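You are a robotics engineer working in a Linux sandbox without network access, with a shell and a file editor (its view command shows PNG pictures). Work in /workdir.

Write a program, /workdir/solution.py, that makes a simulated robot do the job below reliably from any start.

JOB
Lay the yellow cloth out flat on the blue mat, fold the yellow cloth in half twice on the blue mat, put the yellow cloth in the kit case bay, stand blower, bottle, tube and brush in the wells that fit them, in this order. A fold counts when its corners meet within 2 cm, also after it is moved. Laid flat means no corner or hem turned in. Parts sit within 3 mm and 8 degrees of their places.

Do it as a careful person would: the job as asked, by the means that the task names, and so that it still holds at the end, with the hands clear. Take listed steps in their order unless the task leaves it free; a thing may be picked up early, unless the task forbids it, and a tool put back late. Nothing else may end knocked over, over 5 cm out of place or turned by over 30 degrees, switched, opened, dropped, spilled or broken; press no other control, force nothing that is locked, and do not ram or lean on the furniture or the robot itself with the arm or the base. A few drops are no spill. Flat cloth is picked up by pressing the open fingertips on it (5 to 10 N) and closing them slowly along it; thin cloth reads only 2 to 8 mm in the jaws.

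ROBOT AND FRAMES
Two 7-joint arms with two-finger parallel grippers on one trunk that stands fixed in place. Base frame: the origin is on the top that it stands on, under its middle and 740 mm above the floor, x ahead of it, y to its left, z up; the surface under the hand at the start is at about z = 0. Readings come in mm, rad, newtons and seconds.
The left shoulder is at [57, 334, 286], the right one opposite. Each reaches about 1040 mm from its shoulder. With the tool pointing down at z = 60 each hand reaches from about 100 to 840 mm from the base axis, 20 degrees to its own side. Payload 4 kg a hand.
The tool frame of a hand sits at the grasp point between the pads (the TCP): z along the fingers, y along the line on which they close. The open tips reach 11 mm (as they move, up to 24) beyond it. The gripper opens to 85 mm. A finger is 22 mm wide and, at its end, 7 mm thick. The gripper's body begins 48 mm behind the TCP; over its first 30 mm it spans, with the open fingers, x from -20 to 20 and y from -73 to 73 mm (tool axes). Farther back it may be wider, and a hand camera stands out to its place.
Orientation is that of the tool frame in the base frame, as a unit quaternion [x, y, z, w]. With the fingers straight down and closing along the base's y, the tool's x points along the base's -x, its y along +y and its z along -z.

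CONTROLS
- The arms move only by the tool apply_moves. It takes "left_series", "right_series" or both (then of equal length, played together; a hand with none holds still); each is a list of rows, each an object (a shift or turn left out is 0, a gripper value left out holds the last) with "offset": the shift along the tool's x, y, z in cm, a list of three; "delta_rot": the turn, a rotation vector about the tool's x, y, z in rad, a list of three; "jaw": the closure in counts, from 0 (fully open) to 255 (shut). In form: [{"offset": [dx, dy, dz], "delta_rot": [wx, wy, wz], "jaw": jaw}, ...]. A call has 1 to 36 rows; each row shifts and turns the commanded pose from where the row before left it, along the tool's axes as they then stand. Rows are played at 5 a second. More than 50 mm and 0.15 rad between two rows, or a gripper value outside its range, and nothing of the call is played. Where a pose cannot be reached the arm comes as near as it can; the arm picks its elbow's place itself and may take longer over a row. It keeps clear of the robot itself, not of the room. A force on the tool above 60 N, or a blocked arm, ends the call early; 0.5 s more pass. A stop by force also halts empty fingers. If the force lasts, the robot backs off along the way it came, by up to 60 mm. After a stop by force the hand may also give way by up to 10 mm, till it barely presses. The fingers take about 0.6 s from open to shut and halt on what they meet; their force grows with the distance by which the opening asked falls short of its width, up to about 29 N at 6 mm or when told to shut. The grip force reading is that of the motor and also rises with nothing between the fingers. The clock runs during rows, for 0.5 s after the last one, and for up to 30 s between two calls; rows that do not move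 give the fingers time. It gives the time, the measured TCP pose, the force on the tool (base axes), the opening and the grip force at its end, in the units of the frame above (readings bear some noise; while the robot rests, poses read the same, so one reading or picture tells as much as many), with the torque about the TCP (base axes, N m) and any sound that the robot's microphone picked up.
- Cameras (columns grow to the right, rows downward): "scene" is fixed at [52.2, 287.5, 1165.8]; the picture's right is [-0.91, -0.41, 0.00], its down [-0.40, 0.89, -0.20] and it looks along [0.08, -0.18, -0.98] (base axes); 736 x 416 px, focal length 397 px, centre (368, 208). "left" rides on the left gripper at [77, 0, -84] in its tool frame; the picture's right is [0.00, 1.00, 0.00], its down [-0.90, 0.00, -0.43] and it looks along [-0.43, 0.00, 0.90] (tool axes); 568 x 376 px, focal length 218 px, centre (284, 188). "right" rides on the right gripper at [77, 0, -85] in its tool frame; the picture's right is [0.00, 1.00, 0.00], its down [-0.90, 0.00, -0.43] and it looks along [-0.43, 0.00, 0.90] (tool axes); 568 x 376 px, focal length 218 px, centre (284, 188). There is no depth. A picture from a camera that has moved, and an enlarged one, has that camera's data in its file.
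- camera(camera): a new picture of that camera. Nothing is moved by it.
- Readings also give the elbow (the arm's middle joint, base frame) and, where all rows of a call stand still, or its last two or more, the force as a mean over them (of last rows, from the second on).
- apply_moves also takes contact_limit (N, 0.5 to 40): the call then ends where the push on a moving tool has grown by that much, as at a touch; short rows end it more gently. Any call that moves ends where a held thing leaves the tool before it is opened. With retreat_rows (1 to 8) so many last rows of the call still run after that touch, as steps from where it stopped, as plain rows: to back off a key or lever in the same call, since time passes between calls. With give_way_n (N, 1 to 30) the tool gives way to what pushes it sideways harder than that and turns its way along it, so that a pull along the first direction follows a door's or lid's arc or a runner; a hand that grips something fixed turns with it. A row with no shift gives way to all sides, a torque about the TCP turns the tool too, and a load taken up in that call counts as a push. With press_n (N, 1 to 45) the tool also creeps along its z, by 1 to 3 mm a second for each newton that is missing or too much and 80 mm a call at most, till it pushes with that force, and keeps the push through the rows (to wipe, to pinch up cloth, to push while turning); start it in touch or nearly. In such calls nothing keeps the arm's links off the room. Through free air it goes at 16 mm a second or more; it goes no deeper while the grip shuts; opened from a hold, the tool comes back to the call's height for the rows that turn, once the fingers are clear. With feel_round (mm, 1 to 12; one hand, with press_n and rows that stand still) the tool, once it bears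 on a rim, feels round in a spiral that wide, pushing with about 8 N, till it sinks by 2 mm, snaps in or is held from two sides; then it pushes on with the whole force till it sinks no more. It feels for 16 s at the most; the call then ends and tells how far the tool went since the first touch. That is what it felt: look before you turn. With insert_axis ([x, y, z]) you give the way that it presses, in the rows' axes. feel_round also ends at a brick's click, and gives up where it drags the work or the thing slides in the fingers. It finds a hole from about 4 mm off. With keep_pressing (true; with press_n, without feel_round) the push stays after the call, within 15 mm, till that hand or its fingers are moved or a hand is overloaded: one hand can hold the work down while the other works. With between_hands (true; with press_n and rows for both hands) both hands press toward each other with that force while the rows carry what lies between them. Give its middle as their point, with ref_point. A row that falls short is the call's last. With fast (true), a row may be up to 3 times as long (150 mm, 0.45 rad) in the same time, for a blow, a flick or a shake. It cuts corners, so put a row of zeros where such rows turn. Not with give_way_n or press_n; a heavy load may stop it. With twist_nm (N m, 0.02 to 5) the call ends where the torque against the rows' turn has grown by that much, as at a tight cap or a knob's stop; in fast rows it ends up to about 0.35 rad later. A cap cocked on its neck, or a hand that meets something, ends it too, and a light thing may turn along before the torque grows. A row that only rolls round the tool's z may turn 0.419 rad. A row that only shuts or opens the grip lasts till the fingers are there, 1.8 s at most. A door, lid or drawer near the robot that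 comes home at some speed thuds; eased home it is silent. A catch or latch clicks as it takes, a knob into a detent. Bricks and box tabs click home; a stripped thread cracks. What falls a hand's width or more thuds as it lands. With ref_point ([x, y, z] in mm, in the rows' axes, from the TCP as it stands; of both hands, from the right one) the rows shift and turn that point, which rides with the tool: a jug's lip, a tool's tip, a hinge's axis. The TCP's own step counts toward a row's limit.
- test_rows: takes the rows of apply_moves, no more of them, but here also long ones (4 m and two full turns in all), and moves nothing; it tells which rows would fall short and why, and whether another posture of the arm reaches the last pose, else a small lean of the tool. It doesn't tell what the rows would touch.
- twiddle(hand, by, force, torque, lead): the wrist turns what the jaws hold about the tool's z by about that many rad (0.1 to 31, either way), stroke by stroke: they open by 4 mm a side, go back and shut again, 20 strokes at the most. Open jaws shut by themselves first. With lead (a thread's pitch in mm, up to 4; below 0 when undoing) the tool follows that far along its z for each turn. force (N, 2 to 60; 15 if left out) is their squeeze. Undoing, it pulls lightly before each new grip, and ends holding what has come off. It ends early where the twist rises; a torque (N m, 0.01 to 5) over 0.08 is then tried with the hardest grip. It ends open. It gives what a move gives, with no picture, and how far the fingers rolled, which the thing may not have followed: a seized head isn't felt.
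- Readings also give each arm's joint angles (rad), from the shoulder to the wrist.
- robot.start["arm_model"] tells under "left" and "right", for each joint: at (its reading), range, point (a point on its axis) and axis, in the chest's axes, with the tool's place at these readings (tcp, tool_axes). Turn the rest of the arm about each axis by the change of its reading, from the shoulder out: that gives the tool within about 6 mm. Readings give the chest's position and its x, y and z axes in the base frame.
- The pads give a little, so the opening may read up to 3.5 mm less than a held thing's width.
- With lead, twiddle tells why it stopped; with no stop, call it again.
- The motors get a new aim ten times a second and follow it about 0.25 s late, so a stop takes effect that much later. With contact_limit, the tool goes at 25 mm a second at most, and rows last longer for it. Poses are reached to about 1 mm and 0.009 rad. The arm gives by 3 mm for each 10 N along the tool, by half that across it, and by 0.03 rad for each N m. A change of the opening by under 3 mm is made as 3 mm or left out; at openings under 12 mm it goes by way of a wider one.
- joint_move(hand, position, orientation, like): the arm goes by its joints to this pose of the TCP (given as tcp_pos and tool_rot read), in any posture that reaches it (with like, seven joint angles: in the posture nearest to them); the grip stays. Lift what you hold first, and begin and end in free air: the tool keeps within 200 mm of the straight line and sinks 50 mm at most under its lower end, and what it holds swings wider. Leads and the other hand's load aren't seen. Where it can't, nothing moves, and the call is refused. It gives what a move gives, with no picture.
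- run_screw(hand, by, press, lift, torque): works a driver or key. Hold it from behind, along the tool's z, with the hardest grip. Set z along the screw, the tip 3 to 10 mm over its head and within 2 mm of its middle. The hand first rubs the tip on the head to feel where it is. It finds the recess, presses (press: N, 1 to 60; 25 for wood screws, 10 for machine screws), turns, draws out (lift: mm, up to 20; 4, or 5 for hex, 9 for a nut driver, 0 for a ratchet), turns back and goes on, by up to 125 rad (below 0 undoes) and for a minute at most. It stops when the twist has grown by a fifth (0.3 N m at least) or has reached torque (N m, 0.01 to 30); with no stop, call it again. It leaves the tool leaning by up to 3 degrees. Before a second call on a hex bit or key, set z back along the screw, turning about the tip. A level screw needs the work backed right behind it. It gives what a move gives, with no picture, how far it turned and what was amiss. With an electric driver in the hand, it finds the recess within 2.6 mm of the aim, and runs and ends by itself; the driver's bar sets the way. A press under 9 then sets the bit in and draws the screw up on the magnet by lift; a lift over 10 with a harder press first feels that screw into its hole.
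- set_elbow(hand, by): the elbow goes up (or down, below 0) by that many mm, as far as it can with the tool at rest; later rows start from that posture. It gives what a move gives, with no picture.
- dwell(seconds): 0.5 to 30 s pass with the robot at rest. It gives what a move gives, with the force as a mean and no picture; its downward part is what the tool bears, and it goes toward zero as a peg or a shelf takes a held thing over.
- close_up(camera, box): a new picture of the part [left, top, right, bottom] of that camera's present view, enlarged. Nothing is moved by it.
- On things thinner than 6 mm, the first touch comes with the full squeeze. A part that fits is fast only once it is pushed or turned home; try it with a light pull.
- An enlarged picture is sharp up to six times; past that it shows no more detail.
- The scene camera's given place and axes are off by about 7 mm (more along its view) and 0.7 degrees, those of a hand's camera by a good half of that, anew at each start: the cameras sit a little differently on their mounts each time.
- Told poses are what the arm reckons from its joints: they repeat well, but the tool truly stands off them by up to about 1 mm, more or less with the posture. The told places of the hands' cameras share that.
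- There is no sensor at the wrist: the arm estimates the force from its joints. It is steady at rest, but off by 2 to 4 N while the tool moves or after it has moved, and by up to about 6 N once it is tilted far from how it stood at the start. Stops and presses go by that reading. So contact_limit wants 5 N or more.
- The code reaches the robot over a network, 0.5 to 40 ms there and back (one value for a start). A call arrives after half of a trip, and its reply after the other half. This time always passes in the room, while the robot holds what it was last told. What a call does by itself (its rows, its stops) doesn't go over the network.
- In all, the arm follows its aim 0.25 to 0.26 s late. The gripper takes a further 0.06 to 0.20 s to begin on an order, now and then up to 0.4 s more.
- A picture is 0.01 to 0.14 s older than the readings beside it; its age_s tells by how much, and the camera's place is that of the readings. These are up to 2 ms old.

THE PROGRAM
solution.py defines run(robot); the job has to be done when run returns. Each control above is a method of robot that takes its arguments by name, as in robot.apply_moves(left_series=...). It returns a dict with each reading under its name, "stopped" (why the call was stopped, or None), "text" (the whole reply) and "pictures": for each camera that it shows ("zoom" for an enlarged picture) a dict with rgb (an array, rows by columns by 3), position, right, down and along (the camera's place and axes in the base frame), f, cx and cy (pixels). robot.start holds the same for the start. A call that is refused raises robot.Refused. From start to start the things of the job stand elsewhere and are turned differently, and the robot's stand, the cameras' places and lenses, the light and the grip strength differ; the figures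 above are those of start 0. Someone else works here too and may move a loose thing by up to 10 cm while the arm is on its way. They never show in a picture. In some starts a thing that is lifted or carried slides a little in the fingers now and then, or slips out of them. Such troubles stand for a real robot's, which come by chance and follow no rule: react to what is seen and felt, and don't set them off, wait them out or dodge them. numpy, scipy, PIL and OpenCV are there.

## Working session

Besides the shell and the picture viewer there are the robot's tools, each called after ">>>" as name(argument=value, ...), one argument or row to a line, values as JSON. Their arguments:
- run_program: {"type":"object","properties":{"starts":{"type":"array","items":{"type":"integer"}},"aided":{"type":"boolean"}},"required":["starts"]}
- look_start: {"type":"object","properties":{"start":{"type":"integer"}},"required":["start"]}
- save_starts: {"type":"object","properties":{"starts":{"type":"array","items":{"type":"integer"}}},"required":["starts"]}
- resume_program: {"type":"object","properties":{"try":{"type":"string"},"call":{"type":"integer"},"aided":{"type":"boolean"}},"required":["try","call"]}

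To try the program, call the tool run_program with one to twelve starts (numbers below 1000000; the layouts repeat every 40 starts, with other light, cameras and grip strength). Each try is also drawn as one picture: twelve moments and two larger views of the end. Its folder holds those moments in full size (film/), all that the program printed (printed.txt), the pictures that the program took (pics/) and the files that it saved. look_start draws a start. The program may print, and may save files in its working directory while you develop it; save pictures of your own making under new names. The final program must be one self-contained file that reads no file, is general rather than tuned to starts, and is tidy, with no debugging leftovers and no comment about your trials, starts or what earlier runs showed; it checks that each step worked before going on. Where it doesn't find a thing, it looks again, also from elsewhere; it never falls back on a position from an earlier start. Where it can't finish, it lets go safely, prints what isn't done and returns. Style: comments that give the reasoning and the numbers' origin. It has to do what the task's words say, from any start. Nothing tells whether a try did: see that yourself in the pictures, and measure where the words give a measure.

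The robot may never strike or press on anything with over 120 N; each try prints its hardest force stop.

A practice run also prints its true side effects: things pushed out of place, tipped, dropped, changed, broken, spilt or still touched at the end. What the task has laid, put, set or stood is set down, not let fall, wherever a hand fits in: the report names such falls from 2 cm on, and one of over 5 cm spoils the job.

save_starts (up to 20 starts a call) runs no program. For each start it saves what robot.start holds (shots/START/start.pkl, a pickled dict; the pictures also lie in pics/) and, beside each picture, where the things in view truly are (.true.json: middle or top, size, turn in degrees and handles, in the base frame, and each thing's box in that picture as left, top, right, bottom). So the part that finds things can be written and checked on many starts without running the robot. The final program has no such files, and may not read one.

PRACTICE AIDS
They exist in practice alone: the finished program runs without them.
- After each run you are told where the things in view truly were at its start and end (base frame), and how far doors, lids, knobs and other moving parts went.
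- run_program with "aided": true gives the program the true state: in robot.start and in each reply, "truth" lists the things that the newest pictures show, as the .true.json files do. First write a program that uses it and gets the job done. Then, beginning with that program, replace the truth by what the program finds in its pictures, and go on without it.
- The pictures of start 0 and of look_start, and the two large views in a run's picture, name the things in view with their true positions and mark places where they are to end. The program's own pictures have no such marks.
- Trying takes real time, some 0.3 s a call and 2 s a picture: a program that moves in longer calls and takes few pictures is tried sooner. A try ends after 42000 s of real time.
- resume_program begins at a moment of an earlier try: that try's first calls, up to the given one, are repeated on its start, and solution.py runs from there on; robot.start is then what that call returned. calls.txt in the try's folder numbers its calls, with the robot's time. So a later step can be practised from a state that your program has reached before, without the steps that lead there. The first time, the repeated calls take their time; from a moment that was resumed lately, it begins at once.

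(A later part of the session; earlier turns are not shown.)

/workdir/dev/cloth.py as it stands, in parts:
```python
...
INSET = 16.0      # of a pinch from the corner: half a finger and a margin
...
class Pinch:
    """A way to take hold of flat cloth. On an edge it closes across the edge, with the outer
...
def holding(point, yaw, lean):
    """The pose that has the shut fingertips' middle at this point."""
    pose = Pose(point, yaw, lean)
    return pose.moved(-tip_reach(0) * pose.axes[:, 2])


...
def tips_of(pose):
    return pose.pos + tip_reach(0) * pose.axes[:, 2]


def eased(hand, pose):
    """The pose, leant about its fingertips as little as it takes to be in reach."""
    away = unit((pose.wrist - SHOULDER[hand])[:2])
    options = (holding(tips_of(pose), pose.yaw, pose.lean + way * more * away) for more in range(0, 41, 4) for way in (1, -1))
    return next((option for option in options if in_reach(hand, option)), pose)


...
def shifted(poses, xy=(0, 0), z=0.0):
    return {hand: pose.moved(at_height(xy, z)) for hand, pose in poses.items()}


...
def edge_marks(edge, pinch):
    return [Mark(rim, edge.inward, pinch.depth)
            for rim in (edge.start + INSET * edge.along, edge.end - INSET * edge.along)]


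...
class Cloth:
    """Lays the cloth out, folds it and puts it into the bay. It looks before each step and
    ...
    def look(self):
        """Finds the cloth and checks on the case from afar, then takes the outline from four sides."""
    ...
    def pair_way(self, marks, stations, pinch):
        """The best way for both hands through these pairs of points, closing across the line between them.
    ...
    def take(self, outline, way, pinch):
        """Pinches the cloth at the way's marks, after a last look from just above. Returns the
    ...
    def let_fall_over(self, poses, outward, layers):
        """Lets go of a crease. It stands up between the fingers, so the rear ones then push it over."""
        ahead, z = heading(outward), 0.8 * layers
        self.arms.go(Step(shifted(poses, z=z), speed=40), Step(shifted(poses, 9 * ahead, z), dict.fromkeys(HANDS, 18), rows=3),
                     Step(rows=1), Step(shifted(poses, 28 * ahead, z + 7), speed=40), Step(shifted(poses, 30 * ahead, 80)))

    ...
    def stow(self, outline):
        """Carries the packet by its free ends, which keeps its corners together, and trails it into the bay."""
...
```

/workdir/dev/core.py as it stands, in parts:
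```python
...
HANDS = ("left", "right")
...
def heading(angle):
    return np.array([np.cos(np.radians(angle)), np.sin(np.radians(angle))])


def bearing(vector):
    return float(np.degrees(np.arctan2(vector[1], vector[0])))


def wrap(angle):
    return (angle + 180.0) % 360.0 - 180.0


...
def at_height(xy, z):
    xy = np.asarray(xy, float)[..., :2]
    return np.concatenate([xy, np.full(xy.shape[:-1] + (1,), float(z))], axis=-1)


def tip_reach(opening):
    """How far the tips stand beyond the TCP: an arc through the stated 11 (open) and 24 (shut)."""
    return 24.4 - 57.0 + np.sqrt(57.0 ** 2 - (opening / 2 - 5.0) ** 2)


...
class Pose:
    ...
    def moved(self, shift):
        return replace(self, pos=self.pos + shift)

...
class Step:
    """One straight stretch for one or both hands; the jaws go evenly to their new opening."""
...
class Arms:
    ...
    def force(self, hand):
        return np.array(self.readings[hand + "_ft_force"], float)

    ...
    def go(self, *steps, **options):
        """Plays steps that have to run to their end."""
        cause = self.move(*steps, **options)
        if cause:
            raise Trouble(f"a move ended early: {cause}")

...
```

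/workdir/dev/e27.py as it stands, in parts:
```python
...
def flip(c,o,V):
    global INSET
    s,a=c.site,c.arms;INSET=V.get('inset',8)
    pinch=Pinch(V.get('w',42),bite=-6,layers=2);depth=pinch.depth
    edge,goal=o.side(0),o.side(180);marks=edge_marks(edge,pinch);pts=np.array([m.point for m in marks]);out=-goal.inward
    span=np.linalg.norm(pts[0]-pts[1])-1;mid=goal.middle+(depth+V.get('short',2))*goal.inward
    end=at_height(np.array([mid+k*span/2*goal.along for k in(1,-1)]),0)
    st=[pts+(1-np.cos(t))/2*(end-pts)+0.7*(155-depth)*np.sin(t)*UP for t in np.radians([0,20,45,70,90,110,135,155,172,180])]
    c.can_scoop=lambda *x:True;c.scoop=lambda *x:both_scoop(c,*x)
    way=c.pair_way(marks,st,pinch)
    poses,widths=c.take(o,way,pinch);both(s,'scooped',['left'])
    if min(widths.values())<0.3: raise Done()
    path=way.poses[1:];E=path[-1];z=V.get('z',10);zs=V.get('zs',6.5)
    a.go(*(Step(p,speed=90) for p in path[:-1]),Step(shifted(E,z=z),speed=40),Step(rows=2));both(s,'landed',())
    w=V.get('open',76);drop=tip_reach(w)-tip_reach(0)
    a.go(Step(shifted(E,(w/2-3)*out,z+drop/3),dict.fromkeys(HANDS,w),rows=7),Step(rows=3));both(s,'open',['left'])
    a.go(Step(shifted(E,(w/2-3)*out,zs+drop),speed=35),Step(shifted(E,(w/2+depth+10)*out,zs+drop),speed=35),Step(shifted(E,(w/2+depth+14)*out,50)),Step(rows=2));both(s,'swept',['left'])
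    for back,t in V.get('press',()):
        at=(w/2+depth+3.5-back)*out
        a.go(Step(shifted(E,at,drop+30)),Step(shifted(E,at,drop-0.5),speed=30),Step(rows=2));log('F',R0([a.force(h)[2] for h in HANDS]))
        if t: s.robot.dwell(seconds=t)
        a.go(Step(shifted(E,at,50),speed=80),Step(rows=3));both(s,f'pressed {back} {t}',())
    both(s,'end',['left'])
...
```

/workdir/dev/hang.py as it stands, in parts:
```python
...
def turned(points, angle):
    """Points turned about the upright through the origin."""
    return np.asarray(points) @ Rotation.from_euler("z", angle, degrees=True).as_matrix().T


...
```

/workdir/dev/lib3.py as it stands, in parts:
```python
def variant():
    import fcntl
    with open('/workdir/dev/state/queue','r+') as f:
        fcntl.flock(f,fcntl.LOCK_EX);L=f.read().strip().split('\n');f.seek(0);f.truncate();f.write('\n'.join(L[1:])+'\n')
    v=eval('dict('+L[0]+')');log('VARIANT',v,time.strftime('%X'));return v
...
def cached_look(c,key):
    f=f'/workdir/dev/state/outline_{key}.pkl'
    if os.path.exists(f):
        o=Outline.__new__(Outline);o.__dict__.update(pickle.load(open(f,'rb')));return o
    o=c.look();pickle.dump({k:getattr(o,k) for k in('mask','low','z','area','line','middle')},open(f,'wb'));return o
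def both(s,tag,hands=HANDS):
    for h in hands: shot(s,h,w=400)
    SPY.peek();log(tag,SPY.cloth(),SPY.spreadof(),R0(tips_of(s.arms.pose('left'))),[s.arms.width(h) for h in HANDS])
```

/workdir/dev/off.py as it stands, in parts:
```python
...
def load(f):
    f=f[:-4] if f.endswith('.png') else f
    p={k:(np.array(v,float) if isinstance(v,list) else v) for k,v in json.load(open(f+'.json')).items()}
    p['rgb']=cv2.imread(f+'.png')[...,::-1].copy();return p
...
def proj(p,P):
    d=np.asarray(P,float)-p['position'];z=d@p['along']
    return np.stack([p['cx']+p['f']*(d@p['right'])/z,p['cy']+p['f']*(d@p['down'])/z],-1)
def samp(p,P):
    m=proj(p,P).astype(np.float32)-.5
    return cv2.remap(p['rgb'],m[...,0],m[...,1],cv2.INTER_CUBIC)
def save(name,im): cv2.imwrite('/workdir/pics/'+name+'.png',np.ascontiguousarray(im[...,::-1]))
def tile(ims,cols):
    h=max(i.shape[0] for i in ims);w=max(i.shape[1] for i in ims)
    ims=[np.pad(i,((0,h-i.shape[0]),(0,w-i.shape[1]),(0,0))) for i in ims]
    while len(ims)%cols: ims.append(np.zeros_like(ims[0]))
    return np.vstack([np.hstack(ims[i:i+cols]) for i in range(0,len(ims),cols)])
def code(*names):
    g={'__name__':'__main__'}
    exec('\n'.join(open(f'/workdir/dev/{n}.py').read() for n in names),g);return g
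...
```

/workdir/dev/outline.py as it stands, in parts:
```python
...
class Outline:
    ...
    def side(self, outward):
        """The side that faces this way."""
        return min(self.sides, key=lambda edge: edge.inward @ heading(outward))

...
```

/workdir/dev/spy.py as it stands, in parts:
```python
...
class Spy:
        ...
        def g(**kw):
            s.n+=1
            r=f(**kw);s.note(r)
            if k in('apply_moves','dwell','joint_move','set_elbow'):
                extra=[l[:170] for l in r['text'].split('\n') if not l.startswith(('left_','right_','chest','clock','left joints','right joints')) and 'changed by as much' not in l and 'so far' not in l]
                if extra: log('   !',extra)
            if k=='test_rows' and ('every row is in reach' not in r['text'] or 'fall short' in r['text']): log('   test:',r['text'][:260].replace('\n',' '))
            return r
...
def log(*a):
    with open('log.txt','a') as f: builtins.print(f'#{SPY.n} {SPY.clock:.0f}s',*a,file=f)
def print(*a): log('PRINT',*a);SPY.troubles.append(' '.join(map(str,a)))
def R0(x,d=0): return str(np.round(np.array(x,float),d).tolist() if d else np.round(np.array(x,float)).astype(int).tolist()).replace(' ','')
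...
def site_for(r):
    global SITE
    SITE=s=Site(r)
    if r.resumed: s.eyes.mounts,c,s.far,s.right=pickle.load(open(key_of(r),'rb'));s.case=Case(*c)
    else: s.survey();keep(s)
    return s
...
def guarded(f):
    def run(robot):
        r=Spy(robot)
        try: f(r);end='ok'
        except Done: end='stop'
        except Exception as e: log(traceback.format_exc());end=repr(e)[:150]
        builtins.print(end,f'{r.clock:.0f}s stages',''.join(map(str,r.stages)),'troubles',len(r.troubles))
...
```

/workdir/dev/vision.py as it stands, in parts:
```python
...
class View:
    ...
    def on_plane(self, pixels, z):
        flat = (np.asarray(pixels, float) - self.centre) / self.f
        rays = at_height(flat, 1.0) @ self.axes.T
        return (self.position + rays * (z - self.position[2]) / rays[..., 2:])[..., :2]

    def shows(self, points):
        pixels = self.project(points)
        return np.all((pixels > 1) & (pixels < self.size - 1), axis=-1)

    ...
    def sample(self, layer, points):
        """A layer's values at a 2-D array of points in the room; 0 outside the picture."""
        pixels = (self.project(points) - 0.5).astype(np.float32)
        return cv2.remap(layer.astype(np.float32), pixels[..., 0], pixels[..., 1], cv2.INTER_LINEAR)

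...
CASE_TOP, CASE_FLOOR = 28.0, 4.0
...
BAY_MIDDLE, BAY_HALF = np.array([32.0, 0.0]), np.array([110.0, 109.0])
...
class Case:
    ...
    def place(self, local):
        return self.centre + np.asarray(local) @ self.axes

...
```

>>> resume_program(
  try="020_start11",
  call=294,
  aided=true,
)

```text
start 11: the program ran to its end; ended at 439 s after 19 calls; force stops 0; side effects: none; picture: runs/050_start11/film.png
truly, at the start (base frame, mm): yellow cloth middle [256.0, -31.0, 16.0], its own corners [[302.0, -169.0, 1.0], [236.0, -82.0, 2.0], [288.0, 77.0, 1.0], [283.0, -52.0, 34.0]], 25% lying open; blue mat top [235.0, -40.0, 0.0], turned 90.0 degrees; kit case bay top [377.0, 260.0, 4.0], turned 90.0 degrees; air blower middle [179.0, -324.0, 58.0], turned -146.0 degrees; lens fluid bottle middle [153.0, -167.0, 40.0], turned 176.0 degrees; swab tube middle [273.0, -245.0, 40.0], turned -76.0 degrees; lens brush middle [294.0, -288.0, 37.0], turned 58.0 degrees; kit case middle [345.0, 260.0, 14.0], turned 90.0 degrees
truly, at the end (base frame, mm): yellow cloth middle [279.0, -79.0, 4.0], its own corners [[271.0, -10.0, 6.0], [201.0, -10.0, 3.0], [199.0, -5.0, 1.0], [260.0, -8.0, 6.0]], 25% lying open; blue mat top [235.0, -40.0, 0.0], turned 90.0 degrees; kit case bay top [377.0, 260.0, 4.0], turned 90.0 degrees; air blower middle [176.0, -381.0, 58.0], turned -146.0 degrees; lens fluid bottle middle [399.0, -365.0, 40.0], turned -93.0 degrees; swab tube middle [256.0, -364.0, 40.0], turned -46.0 degrees; lens brush middle [335.0, -378.0, 37.0], turned 58.0 degrees; kit case middle [345.0, 260.0, 14.0], turned 90.0 degrees; leaflet middle [-181.0, -40.0, 133.0], turned -90.0 degrees
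Trouble('a move ended early: right hand out of reach, approached as far as the arm can: row 3 (row 3: joint 4, 7 at its end (1 is at the shoulder); sh 439s stages  troubles 0
```

```bash
cd /workdir; for r in runs/04[89]_* runs/050_*; do echo $r; cut -c1-170 $r/log.txt | grep -v shift; done
```

```text
runs/048_start11
#4 413s VARIANT {'w': 42, 'press': [(8, 0), (8, 15)]} 09:11:52
#7 420s way 20 [(270, 0), (-270, -5), (272, 0), (-268, -3)]
#10 422s apart 133 [[0.5,0.3,0.1],[-0.7,0.4,-0.0]] [[0.1,-0.2],[0.0,-0.0]]
#13 426s scooped [[482,-11,6],[204,-14,3],[201,-10,1],[483,-8,9]] top 21 open 0.46 MISS1 5 [481,-14,6] [5.8, 2.9]
#15 432s landed [[237,-11,11],[202,-14,4],[200,-7,3],[237,-8,14]] top 27 open 0.25 MISS1 7 MISS2 39 [235,-15,11] [5.8, 2.9]
#18 436s open [[222,-14,18],[202,-15,3],[200,-8,1],[213,-10,19]] top 20 open 0.25 MISS1 10 MISS2 28 [200,-16,6] [75.5, 76.8]
#19 438s    ! ['right hand out of reach, approached as far as the arm can: row 3 (row 3: joint 4, 7 at its end (1 is at the shoulder); short by 8.0 mm and 0.0 rad)']
#19 438s Traceback (most recent call last):
  File "solution.py", line 1871, in run
    try: f(r);end='ok'
         ~^^^
  File "solution.py", line 1939, in run
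    V=variant();s=site_for(r);c=Cloth(s);o=cached_look(c,'strip11');flip(c,o,V)
                                                                    ~~~~^^^^^^^
  File "solution.py", line 1930, in flip
    ~~~~^^^^^^^^^^^^^^^^^^^^^^^^^^^^^^^^^^^^^^^^^^^^^^^^^^^^^^^^^^^^^^^^^^^^^^^^^^^^^^^^^^^^^^^^^^^^^^^^^^^^^^^^^^^^^^^^^^^^^^^^^^^^^^^^^^^^^^^^^^^^^^^^^^^^^^^^
  File "solution.py", line 300, in go
    raise Trouble(f"a move ended early: {cause}")
<run_path>.Trouble: a move ended early: right hand out of reach, approached as far as the arm can: row 3 (row 3: joint 4, 7 at its end (1 is at the shoulder); short by 8.

runs/049_start11
#4 413s VARIANT {'w': 56, 'press': [(8, 0)]} 09:18:04
#7 420s way 20 [(270, 0), (-270, -5), (272, 0), (-268, -3)]
#10 422s apart 133 [[-0.0,-0.2,-0.6],[-0.2,0.2,0.6]] [[0.1,-0.2],[-0.1,-0.1]]
#13 426s scooped [[475,-16,1],[205,-14,3],[203,-10,1],[467,-11,17]] top 30 open 0.44 MISS1 19 [467,-15,7] [2.6, 2.9]
#15 432s landed [[257,-14,4],[202,-14,4],[200,-9,1],[249,-8,21]] top 35 open 0.26 MISS1 20 MISS2 57 [249,-12,11] [2.6, 2.9]
#18 434s open [[250,-16,24],[201,-14,3],[199,-8,1],[217,-8,20]] top 24 open 0.26 MISS1 34 MISS2 57 [214,-14,7] [76.5, 76.2]
#19 436s    ! ['right hand out of reach, approached as far as the arm can: row 4 (row 4: joint 4 at its end (1 is at the shoulder); short by 3.0 mm and 0.0 rad)']
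#19 436s Traceback (most recent call last):
  File "solution.py", line 1871, in run
    try: f(r);end='ok'
         ~^^^
  File "solution.py", line 1939, in run
    V=variant();s=site_for(r);c=Cloth(s);o=cached_look(c,'strip11');flip(c,o,V)
                                                                    ~~~~^^^^^^^
  File "solution.py", line 1930, in flip
    ~~~~^^^^^^^^^^^^^^^^^^^^^^^^^^^^^^^^^^^^^^^^^^^^^^^^^^^^^^^^^^^^^^^^^^^^^^^^^^^^^^^^^^^^^^^^^^^^^^^^^^^^^^^^^^^^^^^^^^^^^^^^^^^^^^^^^^^^^^^^^^^^^^^^^^^^^^^^
  File "solution.py", line 300, in go
    raise Trouble(f"a move ended early: {cause}")
<run_path>.Trouble: a move ended early: right hand out of reach, approached as far as the arm can: row 4 (row 4: joint 4 at its end (1 is at the shoulder); short by 3.0 m

runs/050_start11
#4 413s VARIANT {'w': 72, 'press': [(8, 0)]} 09:25:34
#7 420s way 20 [(270, 0), (-270, -5), (272, 0), (-268, -5)]
#10 422s apart 133 [[-0.6,0.7,-0.5],[-0.8,-0.7,-0.1]] [[0.2,-0.3],[0.4,-0.2]]
#13 427s scooped [[455,-13,2],[206,-9,3],[204,-5,1],[453,-12,10]] top 40 open 0.42 MISS1 8 [451,-14,7] [5.8, 6.7]
#15 432s landed [[277,-12,7],[206,-9,3],[204,-5,1],[266,-11,14]] top 44 open 0.26 MISS1 13 MISS2 74 [265,-11,11] [5.8, 6.7]
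#18 437s open [[271,-10,6],[201,-10,3],[199,-5,1],[260,-8,6]] top 19 open 0.25 MISS1 11 MISS2 72 [230,-13,8] [76.8, 76.2]
#19 439s    ! ['right hand out of reach, approached as far as the arm can: row 3 (row 3: joint 4, 7 at its end (1 is at the shoulder); short by 8.0 mm and 0.0 rad)']
#19 439s Traceback (most recent call last):
  File "solution.py", line 1871, in run
    try: f(r);end='ok'
         ~^^^
  File "solution.py", line 1939, in run
    V=variant();s=site_for(r);c=Cloth(s);o=cached_look(c,'strip11');flip(c,o,V)
                                                                    ~~~~^^^^^^^
  File "solution.py", line 1930, in flip
    ~~~~^^^^^^^^^^^^^^^^^^^^^^^^^^^^^^^^^^^^^^^^^^^^^^^^^^^^^^^^^^^^^^^^^^^^^^^^^^^^^^^^^^^^^^^^^^^^^^^^^^^^^^^^^^^^^^^^^^^^^^^^^^^^^^^^^^^^^^^^^^^^^^^^^^^^^^^^
  File "solution.py", line 300, in go
    raise Trouble(f"a move ended early: {cause}")
<run_path>.Trouble: a move ended early: right hand out of reach, approached as far as the arm can: row 3 (row 3: joint 4, 7 at its end (1 is at the shoulder); short by 8.
```

```bash
cd /workdir
python3 - <<'E'
s=open('/workdir/dev/e27.py').read()
s=s[:s.index("    w=V.get('open',76)")]+'''    w=V.get('open',56);drop=tip_reach(w)-tip_reach(0)
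    S=lambda d,z:{h:eased(h,p) for h,p in shifted(E,d*out,z).items()}
    a.go(Step(S(w/2-3,z+drop/3),dict.fromkeys(HANDS,w),rows=7),Step(rows=3));both(s,'open',())
    a.go(Step(S(w/2-3,zs+drop),speed=35),Step(S(w/2+depth+10,zs+drop),speed=35),Step(S(w/2+depth+14,50)),Step(rows=2));both(s,'swept',['left'])
    L=lambda d,z:{'left':holding(at_height(tips_of(E['left'])[:2]+d*out,z),E['left'].yaw,(0,0))}
    if V.get('press'): a.go(Step({'right':a.aim['right'].moved([30,-120,80])}),Step(L(depth,40),{'left':0}))
    for back,t in V.get('press',()):
        a.go(Step(L(depth-back,30)),Step(L(depth-back,0),speed=30),Step(rows=2));log('F',R0([a.force(h)[2] for h in HANDS]))
        if t: s.robot.dwell(seconds=t)
        a.go(Step(L(depth-back,40),speed=80),Step(rows=3));both(s,f'pressed {back} {t}',())
def stow3(c,V):
    global INSET
    s,a=c.site,c.arms;o=c.look();INSET=V.get('sinset',8);case=s.case
    pinch=Pinch(V.get('sw',36),bite=-6,layers=4);edge=o.side(0);marks=edge_marks(edge,pinch);L=155-pinch.depth
    pts=np.array([m.point for m in marks]);start=pts.mean(0);end=at_height(case.place(BAY_MIDDLE-[77-pinch.depth,0]),CASE_FLOOR);back=heading(case.turn)
    st=lambda mid,share=1:mid+turned(pts-start,share*wrap(case.turn-bearing(-edge.inward)))
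    land={'cloth':[(215,L+35),(215,60),(170,50),(90,42),(25,22),(6,8),(0,0)],'trail':[(140,L+35),(140,L+8),(95,L-14),(30,25),(8,8),(0,0)]}[V['stow']]
    up=at_height(start[:2]+0.45*L*edge.inward,L+40);top=end+at_height(land[0][0]*back,land[0][1])
    stations=[pts,st(start+[.1,.1,.3]*(up-start),0)]+[st(up+k*(top-up),k) for k in(0,.33,.66)]+[st(end+at_height(f*back,z)) for f,z in land]
    way=c.pair_way(marks,stations,pinch);log('way',bool(way))
    poses,widths=c.take(o,way,pinch);both(s,'scooped',['left'])
    path=way.poses[1:];k=len(land)-1
    a.go(*(Step(p,speed=130) for p in path[:-k]),Step(rows=4));both(s,'hanging',['left'])
    a.go(*(Step(p,speed=80) for p in path[-k:-1]),Step(rows=2));both(s,'laid',())
    c.let_fall_over(shifted(path[-1],z=1),case.turn+180,4);both(s,'stowed',['left','right'])
@guarded
def run(r):
    V=variant();s=site_for(r);c=Cloth(s);o=cached_look(c,'strip11');flip(c,o,V)
    if V.get('stow'): stow3(c,V)
'''
open('/workdir/dev/e27.py','w').write(s)
s=open('/workdir/dev/spy.py').read()
s=s.replace("log(traceback.format_exc())","log('\\n'.join(l[:160] for l in traceback.format_exc().split('\\n') if '^^' not in l and '~~' not in l))")
open('/workdir/dev/spy.py','w').write(s)
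E
cat > dev/state/queue <<'E'
w=42,press=[(8,0),(8,15)],stow='cloth'
w=50,press=[(8,0)],stow='trail'
E
./mk core vision survey outline hang cloth spy lib3 e27
```

```text
(no output)
```

>>> resume_program(
  try="020_start11",
  call=294,
  aided=true,
)

```text
start 11: the program ran to its end; ended at 517 s after 60 calls; force stops 0; side effects: none; picture: runs/051_start11/film.png
truly, at the start (base frame, mm): yellow cloth middle [256.0, -31.0, 16.0], its own corners [[302.0, -169.0, 1.0], [236.0, -82.0, 2.0], [288.0, 77.0, 1.0], [283.0, -52.0, 34.0]], 25% lying open; blue mat top [235.0, -40.0, 0.0], turned 90.0 degrees; kit case bay top [377.0, 260.0, 4.0], turned 90.0 degrees; air blower middle [179.0, -324.0, 58.0], turned -146.0 degrees; lens fluid bottle middle [153.0, -167.0, 40.0], turned 176.0 degrees; swab tube middle [273.0, -245.0, 40.0], turned -76.0 degrees; lens brush middle [294.0, -288.0, 37.0], turned 58.0 degrees; kit case middle [345.0, 260.0, 14.0], turned 90.0 degrees
truly, at the end (base frame, mm): yellow cloth middle [397.0, 262.0, 7.0], its own corners [[458.0, 330.0, 5.0], [480.0, 340.0, 8.0], [483.0, 344.0, 8.0], [479.0, 318.0, 5.0]], 28% lying open; blue mat top [235.0, -40.0, 0.0], turned 90.0 degrees; kit case bay top [377.0, 260.0, 4.0], turned 90.0 degrees; air blower middle [176.0, -381.0, 58.0], turned -146.0 degrees; lens fluid bottle middle [399.0, -365.0, 40.0], turned -93.0 degrees; swab tube middle [256.0, -364.0, 40.0], turned -46.0 degrees; lens brush middle [335.0, -378.0, 37.0], turned 58.0 degrees; kit case middle [345.0, 260.0, 14.0], turned 90.0 degrees; brown shipping box lid flap middle [315.0, 543.0, 2.0], turned to 0.0 degrees (shut 90.0, open 0.0); brown shipping box lid middle [315.0, 644.0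, 2.0], turned to 0.0 degrees (shut 90.0, open 0.0); brown shipping box right lid wing middle [209.0, 641.0, 2.0], turned to 0.0 degrees (shut 90.0, open 0.0); brown shipping box left lid wing middle [421.0, 641.0, 2.0], turned to 0.0 degrees (shut 90.0, open 0.0); brown shipping box back wall middle [315.0, 750.0, 2.0], turned to -0.0 degrees (shut 90.0, open 0.0)
truly, parts that move: brown shipping box lid flap turns from 90 (shut) to 0 (open) degrees: 0 at the start, 0 to 0 on the way, 0 at the end; brown shipping box left lid wing turns from 90 (shut) to 0 (open) degrees: 0 at the start, 0 to 0 on the way, 0 at the end; brown shipping box lid turns from 90 (shut) to 0 (open) degrees: 0 at the start, 0 to 0 on the way, 0 at the end; brown shipping box right lid wing turns from 90 (shut) to 0 (open) degrees: 0 at the start, 0 to 0 on the way, 0 at the end; brown shipping box back wall turns from 90 (shut) to 0 (open) degrees: -0 at the start, -0 to -0 on the way, -0 at the end; brown shipping box left back ear turns from 90 (shut) to 0 (open) degrees: 0 at the start, 0 to 0 on the way, 0 at the end
ok 517s stages  troubles 0
```

```bash
cd /workdir; for r in runs/051_*; do cut -c1-170 $r/log.txt | grep -v shift; done; cp runs/051_start11/side.png pics/a.png
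```

```text
#4 413s VARIANT {'w': 42, 'press': [(8, 0), (8, 15)], 'stow': 'cloth'} 09:34:40
#7 420s way 20 [(270, 0), (-270, -5), (272, 0), (-268, -3)]
#10 422s apart 133 [[-0.0,-0.4,-0.3],[0.0,-0.7,0.2]] [[-0.3,-0.3],[0.1,-0.1]]
#13 426s scooped [[481,-12,6],[203,-13,3],[200,-9,1],[481,-9,9]] top 22 open 0.45 MISS1 5 [480,-15,6] [2.9, 3.2]
#15 432s landed [[236,-12,10],[202,-12,4],[200,-5,2],[236,-9,13]] top 27 open 0.26 MISS1 8 MISS2 38 [235,-15,11] [2.9, 3.2]
#17 434s open [[224,-16,21],[202,-12,3],[200,-6,1],[221,-13,21]] top 21 open 0.26 MISS1 7 MISS2 33 [210,-15,8] [56.0, 56.3]
#20 437s swept [[190,-15,20],[179,-12,3],[177,-5,1],[190,-11,20]] top 20 open 0.26 MISS1 8 MISS2 25 [157,-16,50] [56.0, 56.3]
#22 442s F [6,-1]
#24 443s pressed 8 0 [[189,-15,19],[179,-12,2],[177,-5,1],[190,-11,19]] top 19 open 0.26 MISS1 7 MISS2 24 [207,-15,40] [0.0, 56.3]
#25 446s F [8,-1]
#28 463s pressed 8 15 [[189,-15,19],[179,-11,2],[177,-5,1],[190,-11,19]] top 19 open 0.26 MISS1 6 MISS2 24 [207,-15,39] [0.0, 56.3]
#32 470s unwind left 140
#33 477s unwind right 127
#42 488s look o00
#42 488s way True
#45 495s way 20 [(269, 0), (-271, -5), (270, 0), (-270, -5)]
#48 497s apart 140 [[0.5,-0.5,0.5],[-0.1,-0.4,0.3]] [[-0.0,0.2],[-0.2,-0.3]]
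#51 502s scooped [[186,-20,18],[163,-19,2],[161,-12,1],[177,-25,19]] top 24 open 0.24 MISS1 10 MISS2 31 [307,-17,8] [2.6, 2.6]
#54 508s hanging [[515,323,40],[528,325,11],[529,330,10],[513,305,29]] top 184 open 0.06 MISS1 21 MISS2 35 [545,331,162] [2.6, 2.6]
#56 514s laid [[458,331,5],[485,337,8],[483,345,8],[480,318,5]] top 30 open 0.26 MISS1 26 MISS2 29 [339,332,14] [2.6, 2.6]
#60 517s stowed [[458,330,5],[480,340,8],[483,344,8],[479,318,5]] top 19 open 0.28 MISS1 24 MISS2 29 [302,332,85] [17.6, 17.6]
```

View /workdir/pics/a.png

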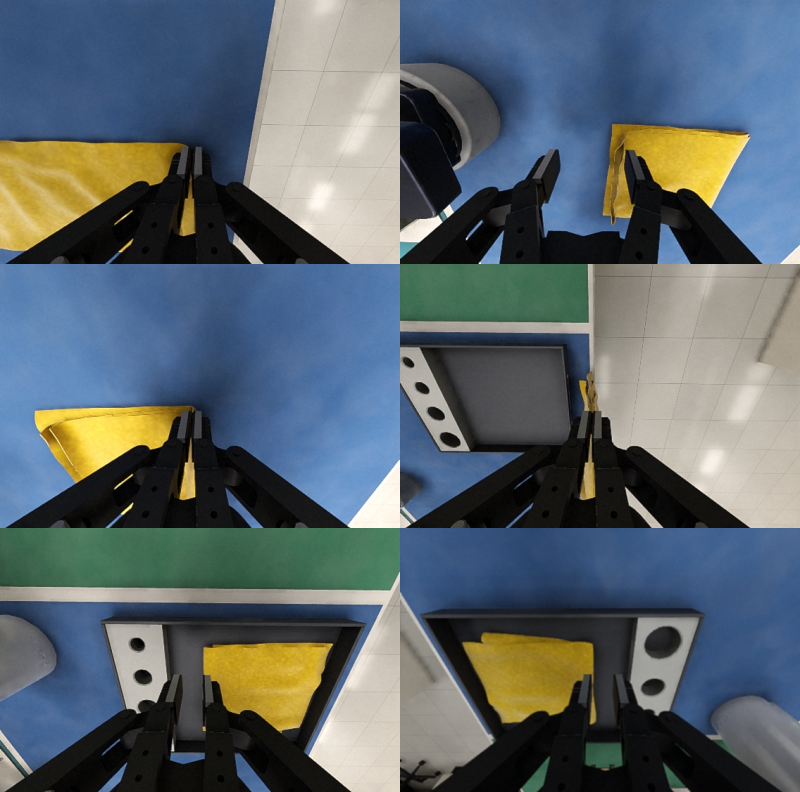

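```bash
cd /workdir
cat dev/survey.py | sed -n 1,135p; sed -n 130,215p dev/vision.py
```

```text
# ---------------------------------------------------------------- the survey


CRUISE = 190.0  # TCP height at which fingers and camera pass over the tallest thing, the blower (116)
# The mast's foot and the arms' bases, as stacks of balls.
POSTS = (np.array([(x, y, z) for x, y in ((0, 0), (60, 330), (60, -330)) for z in range(0, 200, 30)], float),
         np.repeat([68.0, 55.0, 55.0], 7))


class Site:
    """The robot with what it has learnt of the table: the case, the mat's edges and the cameras' corrections."""

    def __init__(self, robot):
        self.robot = robot
        self.arms = Arms(robot)
        self.eyes = Eyes(robot, self.arms)
        self.case, self.far, self.right = None, None, None
        self.things, self.stood = {}, []  # by name; the names of those that stand in their wells

    def others(self, but):
        return [POSTS] + [thing.balls for name, thing in self.things.items() if name != but]

    def clearance(self, balls, but=None):
        """The least gap between these balls and the case's walls, the robot's posts and the things."""
        middles, radii = balls
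        local = self.case.local(middles)
        outside = np.linalg.norm(np.maximum(np.abs(local) - CASE_HALF, 0), axis=1)
        inside = np.maximum(np.min(BAY_HALF - np.abs(local - BAY_MIDDLE), axis=1), 0)
        walls = np.hypot(outside + inside, np.maximum(middles[:, 2] - CASE_TOP, 0))
        return min(np.min(walls - radii), *(gap_between(balls, other) for other in self.others(but)))

    def over_case(self):
        """A pose from which the left camera has all wells in sight, ahead of its fingers."""
        return tilted([370, self.case.centre[1] + 125, 390], 90, 25)

    def follow_case(self, view):
        """Checks in a whole view that the case is where it was, and finds it anew if it isn't."""
        empty = [name for name in WELLS if name not in self.stood] or list(WELLS)[-1:]
        wells = measure_wells(view, self.case, empty)
        if len(wells) < min(len(empty), 2):
            case, match = match_case(view, self.case.turn + np.arange(-32, 33, 2))
            log('case anew', R0(case.centre), case.turn, round(match, 2))
            if match > 0.45 and np.abs(case.outline() - self.case.outline()).max() > 6:
                self.move_case(fit_case(case, measure_wells(view, case, empty)))

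    def move_case(self, case):
        self.case = case
        self.things.update({name: standing(name, case.well(name), CASE_FLOOR) for name in self.stood})

    def lookout(self, y, reaches):
        """Poses from which the cameras look down on the mat from either side of y. Each sees 420 mm
        toward the other and 60 the other way, where its fingers begin. From x = 380 on, the
        upper arms lean forward, away from where the first joint winds."""
        return {hand: tilted([x, y + 195 * SIDE[hand], 380], 70 * SIDE[hand], 25) for hand, x in zip(HANDS, reaches)}

    def way_to(self, goal, opening=JAW_MAX):
        """A way through the air to these poses on which the empty hands keep apart; None if there is none."""
        now = self.arms.aim
        goal = {**now, **goal}
        high = {hand: now[hand].raised(max(CRUISE - now[hand].pos[2], 0)) for hand in HANDS}
        over = {hand: goal[hand].raised(max(CRUISE - goal[hand].pos[2], 0)) for hand in HANDS}

        def apart(poses):
            between = (poses["left"].pos - poses["right"].pos) * [1, 1, 0]
            shift = unit(between) * max(380 - np.linalg.norm(between), 0) / 2
            return {hand: poses[hand].moved(SIDE[hand] * shift) for hand in HANDS}

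        # At the ends of this line, high over the table, each hand can turn any way.
        free = {hand: Pose([420, 230 * SIDE[hand], 330], high[hand].yaw) for hand in HANDS}
        detours = [[], [apart(over)], [apart(high)], [apart(high), apart(over)]]
        detours += [[apart(high), {**apart(high), hand: apart(over)[hand]}, apart(over)] for hand in HANDS]
        detours += [[free, {hand: replace(free[hand], yaw=over[hand].yaw) for hand in HANDS}]]
        widest = max(opening, *self.arms.jaw.values())
        least = min(4, hands_gap(high, widest) - 2, hands_gap(over, widest) - 2)
        for detour in detours:
            way = [high, *detour, over, goal]
            passed = [poses for first, last in zip(way, way[1:-1]) for poses in along_way(first, last)]
            if all(hands_gap(poses, widest) > least for poses in passed) and self.arms.can_follow(way):
                return way
        return None

    def unwind(self, limit):
        """Moves close by a shoulder wind that arm's first joint toward its stop. While it is unwound
        the hand may sink by 50 mm, so it is first lifted."""
        wound = [hand for hand in HANDS if self.arms.winding(hand) > limit]
        low = {hand: pose.raised(CRUISE + 50 - pose.pos[2]) for hand, pose in self.arms.aim.items() if pose.pos[2] < CRUISE + 45}
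        if wound and low:
            self.arms.move(Step(low), Step(rows=1))
        for hand in wound:
            self.arms.unwind(hand)

    def travel(self, goal, opening=JAW_MAX):
        for limit in (50, 12):
            self.unwind(limit)
            way = self.way_to(goal, opening)
            if way:
                self.arms.settle(Step(way[0]), *(Step(poses, dict.fromkeys(HANDS, opening)) for poses in way[1:]))
                return
        raise Trouble("no clear way was found for the hands")

    def withdraw(self):
        """Opens the jaws a little wider than they stand, and lifts the hands straight off the table."""
        self.arms.move(Step(jaws={hand: min(self.arms.width(hand) + 20, JAW_MAX) for hand in HANDS}, rows=4))
        self.arms.move(Step({hand: pose.raised(max(CRUISE - pose.pos[2], 0)) for hand, pose in self.arms.aim.items()}, speed=100))

    def find_case(self):
        for x, y in ((420, 60), (380, 160), (460, -40)):
            self.travel({hand: tilted([x, y + 140 * SIDE[hand], 330], 30 * SIDE[hand], 25) for hand in HANDS})
            views = [self.eyes.look(camera) for camera in self.eyes.mounts]
            case, match = max((match_case(view) for view in views), key=lambda result: result[1])
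            if match > 0.6:
                return case, views
        raise Trouble("the kit case wasn't found")

    def survey(self):
        """Sees the wells and the mat's edges with each hand turned several ways, which shows up the
        errors of its camera's mount: they turn with the hand, and the table doesn't."""
        case, views = self.find_case()
        strip = case.place(STRIP_MIDDLE)

        def over(dx, dy, z, yaw, tilt):
            return tilted(at_height(strip + [dx, dy], z), yaw, tilt)

        views += [self.eyes.look(camera, case.strip_box()) for camera in self.eyes.mounts]
        aside = tilted([430, strip[1] + 200, 400], 90, 25)
        for left, right, near in ((over(60, 60, 230, 75, 25), over(100, -520, 300, -100, 25), "left"),
                                  (over(50, 40, 300, 170, 12), over(100, -480, 300, -175, 15), "left"),
                                  (aside, over(20, -100, 190, -85, 30), "right"),
                                  (aside, over(70, -100, 190, -25, 10), "right")):
            self.unwind(50)
            self.arms.settle(Step({"left": left, "right": right}))
            views += [self.eyes.look(near, case.strip_box()), self.eyes.look(near)]
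            if near == "left":
                views.append(self.eyes.look("right"))
        self.case, self.far, self.right = calibrate(self.eyes, views, case)
CASE_HALF = np.array([148.0, 115.0])
CASE_TOP, CASE_FLOOR = 28.0, 4.0
STRIP_MIDDLE, STRIP_HALF = np.array([-112.0, 0.0]), np.array([32.0, 111.0])
BAY_MIDDLE, BAY_HALF = np.array([32.0, 0.0]), np.array([110.0, 109.0])
RIM_Z = 26.7  # the foot of a well's chamfer, which is the edge that shows
WELLS = {"blower": (-80.0, 20.2), "bottle": (-14.5, 15.7), "tube": (39.0, 11.7), "brush": (85.0, 8.7)}  # y, radius


@dataclass(frozen=True, eq=False)
class Case:
    centre: np.ndarray
    turn: float

    @property
    def axes(self):
        return np.array([heading(self.turn), heading(self.turn + 90)])

    def place(self, local):
        return self.centre + np.asarray(local) @ self.axes

    def local(self, xy):
        return (np.asarray(xy)[..., :2] - self.centre) @ self.axes.T

    def well(self, name):
        return self.place([STRIP_MIDDLE[0], WELLS[name][0]])

    def outline(self):
        return self.place(CASE_HALF * [[1, 1], [-1, 1], [-1, -1], [1, -1]])

    def strip_box(self, margin=25.0):
        return at_height(self.place(STRIP_MIDDLE + (STRIP_HALF + margin) * [[1, 1], [-1, 1], [-1, -1], [1, -1]]),
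                         CASE_TOP)


def match_case(view, turns=range(-60, 61, 4)):
    """The case, to a few mm, by matching its pale strip with the four dark wells; and the match (0 to 1)."""
    pitch, reach = 3.0, 135.0
    points = grid((-60, -400), (660, 720), pitch)
    plan = view.sample(view.whiteness, at_height(points, CASE_TOP))
    best = (None, 0.0)
    for turn in turns:
        local = Case(np.zeros(2), turn).local(grid((-reach, -reach), (reach + 1, reach + 1), pitch))
        pale = np.all(np.abs(local) < STRIP_HALF, axis=-1)
        for y, radius in WELLS.values():
            pale &= np.linalg.norm(local - [0, y], axis=-1) > radius
        used = np.all(np.abs(local) < STRIP_HALF + [25, 5], axis=-1).astype(np.float32)
        pattern = used * (pale - pale.sum() / used.sum()).astype(np.float32)
        total, squares, product = (cv2.matchTemplate(image, kernel, cv2.TM_CCORR)
                                   for image, kernel in ((plan, used), (plan ** 2, used), (plan, pattern)))
        spread = np.maximum(squares - total ** 2 / used.sum(), 100.0 * used.sum())  # a floor of 10 grey levels
        scores = product / np.sqrt(spread * np.sum(pattern ** 2))
        peak = np.unravel_index(np.argmax(scores), scores.shape)
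        if scores[peak] > best[1]:
            best = (Case(points[peak] + reach - STRIP_MIDDLE[0] * heading(turn), turn), float(scores[peak]))
    return best


def measure_well(view, guess, radius):
    """The middle of an empty well near guess, from its rim; None if most of the rim doesn't show."""
    rays = heading(np.arange(0, 360, 7.5)).T
    centre = np.array(guess, float)
    for play in (8.0, 3.5):
        radii = np.arange(radius + play, radius - play, -0.1)
        points = at_height(centre + rays[:, None] * radii[:, None], RIM_Z)
        profiles = ndimage.gaussian_filter1d(view.sample(view.whiteness, points), 3, axis=1)
        level = np.percentile(profiles[:, 0], 75)
        rim = []
        for ray, profile, seen in zip(rays, profiles, view.shows(points).all(axis=1)):
            # Coming from the pale top, the rim is the steepest place of the first clear fall.
            fallen = np.flatnonzero(profile < 0.75 * profile[0])
            if seen and profile[0] > 0.7 * level and len(fallen):
                near = slice(max(fallen[0] - 10, 0), fallen[0] + 10)
                rim.append(centre + ray * radii[near][np.argmin(np.gradient(profile)[near])])
        if len(rim) < len(rays) / 2:
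            return None
        fit = least_squares(lambda c: np.linalg.norm(rim - c[:2], axis=1) - c[2], [*centre, radius],
                            loss="cauchy", f_scale=0.3)
        centre = fit.x[:2]
    round_enough = np.sum(np.abs(fit.fun) < 0.7) > 0.6 * len(rays) and abs(fit.x[2] - radius) < 1.2 + 0.04 * radius
    return centre if round_enough else None


def measure_wells(view, case, names=WELLS):
    found = {name: measure_well(view, case.well(name), WELLS[name][1]) for name in names}
    return {name: centre for name, centre in found.items() if centre is not None}
```

```bash
cd /workdir; grep -n "def " dev/vision.py | sed -n 22,60p; sed -n '/^def mat_edge/,/^def calibrate/p' dev/vision.py | head -50; cat > dev/t22.py <<'E'
from off import *
ims=[]
fs=sorted(glob.glob('/workdir/runs/051_start11/pics/*_left.png'))
for f in fs:
    p=load(f)
    if abs(p['position'][0]-531)<130:
        y=p['position'][1]-np.sign(p['along'][1]*-1)*20
        X,Y=np.meshgrid(np.arange(490,570,.25),np.arange(y-20,y+20,.25));im=np.ascontiguousarray(samp(p,np.stack([X,Y,X*0],-1)))
        for x in range(490,570,10): cv2.line(im,((x-490)*4,0),((x-490)*4,12),(255,0,0),1);cv2.putText(im,str(x),((x-490)*4-10,24),0,.33,(255,0,0),1)
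        cv2.putText(im,str(p['position'].round()),(2,150),0,.45,(0,0,0),1);ims.append(im)
save('a',tile(ims,3))
E
cd dev; python3 t22.py; python3 -c "
import json
for s in (0,1,11):
  print([t for t in json.load(open(f'/workdir/shots/{s}/pics/000_scene.true.json'))['things'] if 'mat' in t['name']])"
```

```text
156:    def outline(self):
159:    def strip_box(self, margin=25.0):
164:def match_case(view, turns=range(-60, 61, 4)):
187:def measure_well(view, guess, radius):
212:def measure_wells(view, case, names=WELLS):
217:def fit_case(case, wells):
219:    def misfit(x):
227:def mat_border(view, axis):
245:def calibrate(eyes, views, case):
270:    def misfit(x):
307:    def height(self):
311:    def radius(self):
315:    def upright(self):
318:    def point(self, height):
322:    def rims(self):
330:    def balls(self):
338:    def box(self, margin):
344:def standing(name, xy, z=0.0):
348:def lying(name, middle, pointing):
355:def agreement(view, thing, around_too=("dark",)):
384:def refine(views, make, start, steps, rounds=5, result=None, around_too=("dark",)):
387:    def score(x):
401:def candidates(view, name, low, high):
421:def find_thing(views, name, low, high):
423:    def rated(thing):
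427:    def best_of(trials, make, steps):
[{'name': 'blue mat', 'top': [235.0, 60.0, 0.0], 'size': [864.0, 594.0], 'yaw': 90.0}]
[{'name': 'blue mat', 'top': [235.0, 60.0, 0.0], 'size': [864.0, 594.0], 'yaw': 90.0}]
[{'name': 'blue mat', 'top': [235.0, -40.0, 0.0], 'size': [864.0, 594.0], 'yaw': 90.0}]
```

View /workdir/pics/a.png

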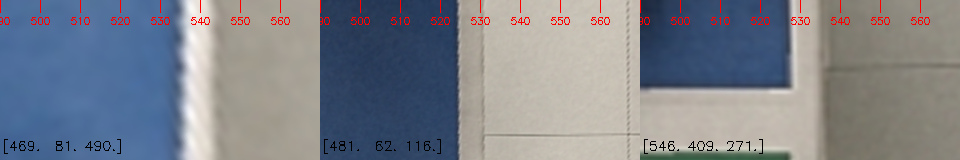

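```bash
cd /workdir; sed -n 227,290p dev/vision.py; cat > dev/t22.py <<'E'
from off import *
import pickle
G=code('core','vision')
for run in ('047_start0','047_start3','047_start5','047_start8','051_start11'):
    k='/workdir/dev/state/%.3f.pkl'%load(f'/workdir/shots/{run.split("start")[1]}/pics/000_scene')['position'].sum() if 0 else None
    d=pickle.load(open(f'/workdir/runs/{run}/o00.pkl','rb'));M={c:m for c,p,m in d[:-1]}
    out=[]
    for f in sorted(glob.glob(f'/workdir/runs/{run}/pics/*_left.png'))[:40]:
        p=load(f)
        if p['position'][0]>400 and p['position'][2]<520 and len(out)<3:
            v=G['View']('left',p,M['left']);y=v.on_plane(v.centre-[0,40],0)[1]
            y=min(y,120)
            X,Y=np.meshgrid(np.arange(460,560,.25),np.arange(y-20,y+20,1));P=np.stack([X,Y,X*0],-1)
            if not v.shows(P).all(): continue
            w=np.median(v.sample(v.whiteness,P),0);g=np.gradient(w);i=g.argmax();j=i+12+np.argmax(np.abs(g[i+12:i+60]))
            out.append((round(p['position'][2]),X[0,i],X[0,j],int(w[i-20]),int(w[(i+j)//2]),int(w[min(j+16,399)])))
    print(run,[tuple(float(x) for x in o) for o in out])
E
cd dev; python3 t22.py
```

```text
def mat_border(view, axis):
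    """Points where the blue ends at the mat's white border: its far edge (axis 0) or right edge (axis 1)."""
    out, across = (np.arange(300.0, 800.0, 0.5), np.arange(-300.0, 200.0, 20.0)) if axis == 0 else \
                  (np.arange(-150.0, -650.0, -0.5), np.arange(150.0, 470.0, 15.0))
    points = np.stack(np.meshgrid(out, across), axis=-1)[..., ::1 - 2 * axis]
    blue, white = (view.sample(layer, at_height(points, 0)) for layer in (view.colours["blue"], view.whiteness))
    seen, border = view.shows(at_height(points, 0)), []
    for line in range(len(across)):
        # The mat's edge has 15 mm of blue before it and something brighter right behind it.
        solid = np.flatnonzero(ndimage.minimum_filter1d(blue[line], 30, origin=14) > 0.5)
        if len(solid) and solid[-1] + 14 < len(out) and seen[line, solid[-1] + 14]:
            near = slice(solid[-1] - 8, solid[-1] + 14)
            low, high = white[line, near].min(), white[line, near].max()
            if high > 1.4 * low:
                border.append(points[line, near][np.argmax(white[line, near] > (low + high) / 2)])
    return np.reshape(border, (-1, 2))


def calibrate(eyes, views, case):
    """Corrects the cameras so that all views agree on the wells and on the mat's two free edges.
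    Returns the case and the mat's far x and right y."""
    # The stated errors of place (mm) and axes (rad) hold back what the views don't settle.
    doubt = np.array([4.0] * 3 + [0.007] * 3)
    borders = [[mat_border(view, axis) for axis in (0, 1)] for view in views]
    edges = []
    for axis in (0, 1):
        # Things that stand before an edge give stray points; the edge is where most points agree.
        places = np.concatenate([pair[axis][:, axis] for pair in borders])
        backing = np.sum(np.abs(places[:, None] - places) < 6, axis=1)
        if backing.max(initial=0) < 8:
            raise Trouble("the edges of the blue mat weren't found")
        edges.append(places[np.argmax(backing)])
    sightings = []
    for view, pair in zip(views, borders):
        rough, match = match_case(view, [case.turn + more for more in (-2, 0, 2)])
        wells = measure_wells(view, rough) if match > 0.5 else {}
        pair = [pair[axis][np.abs(pair[axis][:, axis] - edges[axis]) < 14] for axis in (0, 1)]
        sightings.append((view, list(wells), view.project(at_height(np.reshape(list(wells.values()), (-1, 2)), RIM_Z)),
                          [view.project(at_height(border, 0)) for border in pair]))
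    for hand in HANDS:
        if not any(view.camera == hand and len(names) >= 3 for view, names, _, _ in sightings):
            raise Trouble(f"the {hand} camera didn't find the wells")

    def misfit(x):
        mounts, trial = dict(zip(HANDS, x[:12].reshape(2, 6) * doubt)), Case(x[12:14], x[14])
        normals, errors = Case(np.zeros(2), x[17]).axes, [x[:12]]
        for old, names, wells, borders in sightings:
            view = View(old.camera, old.picture, mounts[old.camera])
            # Weighted so that a well counts as 0.7 mm off (the arm's own error), a whole edge as 1 mm.
            truly = np.reshape([trial.well(name) for name in names], (-1, 2))
            errors.append((view.on_plane(wells, RIM_Z) - truly).ravel() / 0.7)
            errors += [(view.on_plane(borders[axis], 0) @ normals[axis] - x[15 + axis]) / 3.0 for axis in (0, 1)]
        return np.concatenate(errors)

    start = np.concatenate([np.zeros(12), case.centre, [case.turn], edges, [0.0]])
    x = least_squares(misfit, least_squares(misfit, start).x, loss="cauchy", f_scale=1.5).x
    eyes.mounts = dict(zip(HANDS, x[:12].reshape(2, 6) * doubt))
    return Case(x[12:14], x[14]), x[15], x[16]


# ---------------------------------------------------------------- blower, bottle, tube and brush

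# Each is a stack of cones, measured in side views: (lower z, radius, upper z, radius, colour).
SHAPES = {
047_start0 [(489.0, 531.75, 538.25, 66.0, 181.0, 134.0), (109.0, 531.0, 538.0, 35.0, 116.0, 144.0), (172.0, 530.75, 538.25, 63.0, 167.0, 131.0)]
047_start3 [(490.0, 531.75, 539.0, 72.0, 178.0, 143.0), (109.0, 531.5, 539.0, 38.0, 113.0, 134.0), (172.0, 530.75, 540.5, 53.0, 140.0, 157.0)]
047_start5 [(490.0, 481.25, 488.5, 69.0, 182.0, 129.0), (111.0, 482.5, 489.5, 43.0, 117.0, 141.0), (174.0, 481.0, 488.5, 39.0, 137.0, 124.0)]
047_start8 [(490.0, 533.0, 540.25, 63.0, 182.0, 140.0), (489.0, 533.0, 539.5, 74.0, 204.0, 155.0), (488.0, 532.25, 538.5, 63.0, 181.0, 143.0)]
051_start11 [(490.0, 531.5, 538.25, 77.0, 214.0, 150.0), (116.0, 532.5, 539.0, 41.0, 150.0, 173.0), (271.0, 525.25, 532.75, 0.0, 87.0, 3.0)]
```

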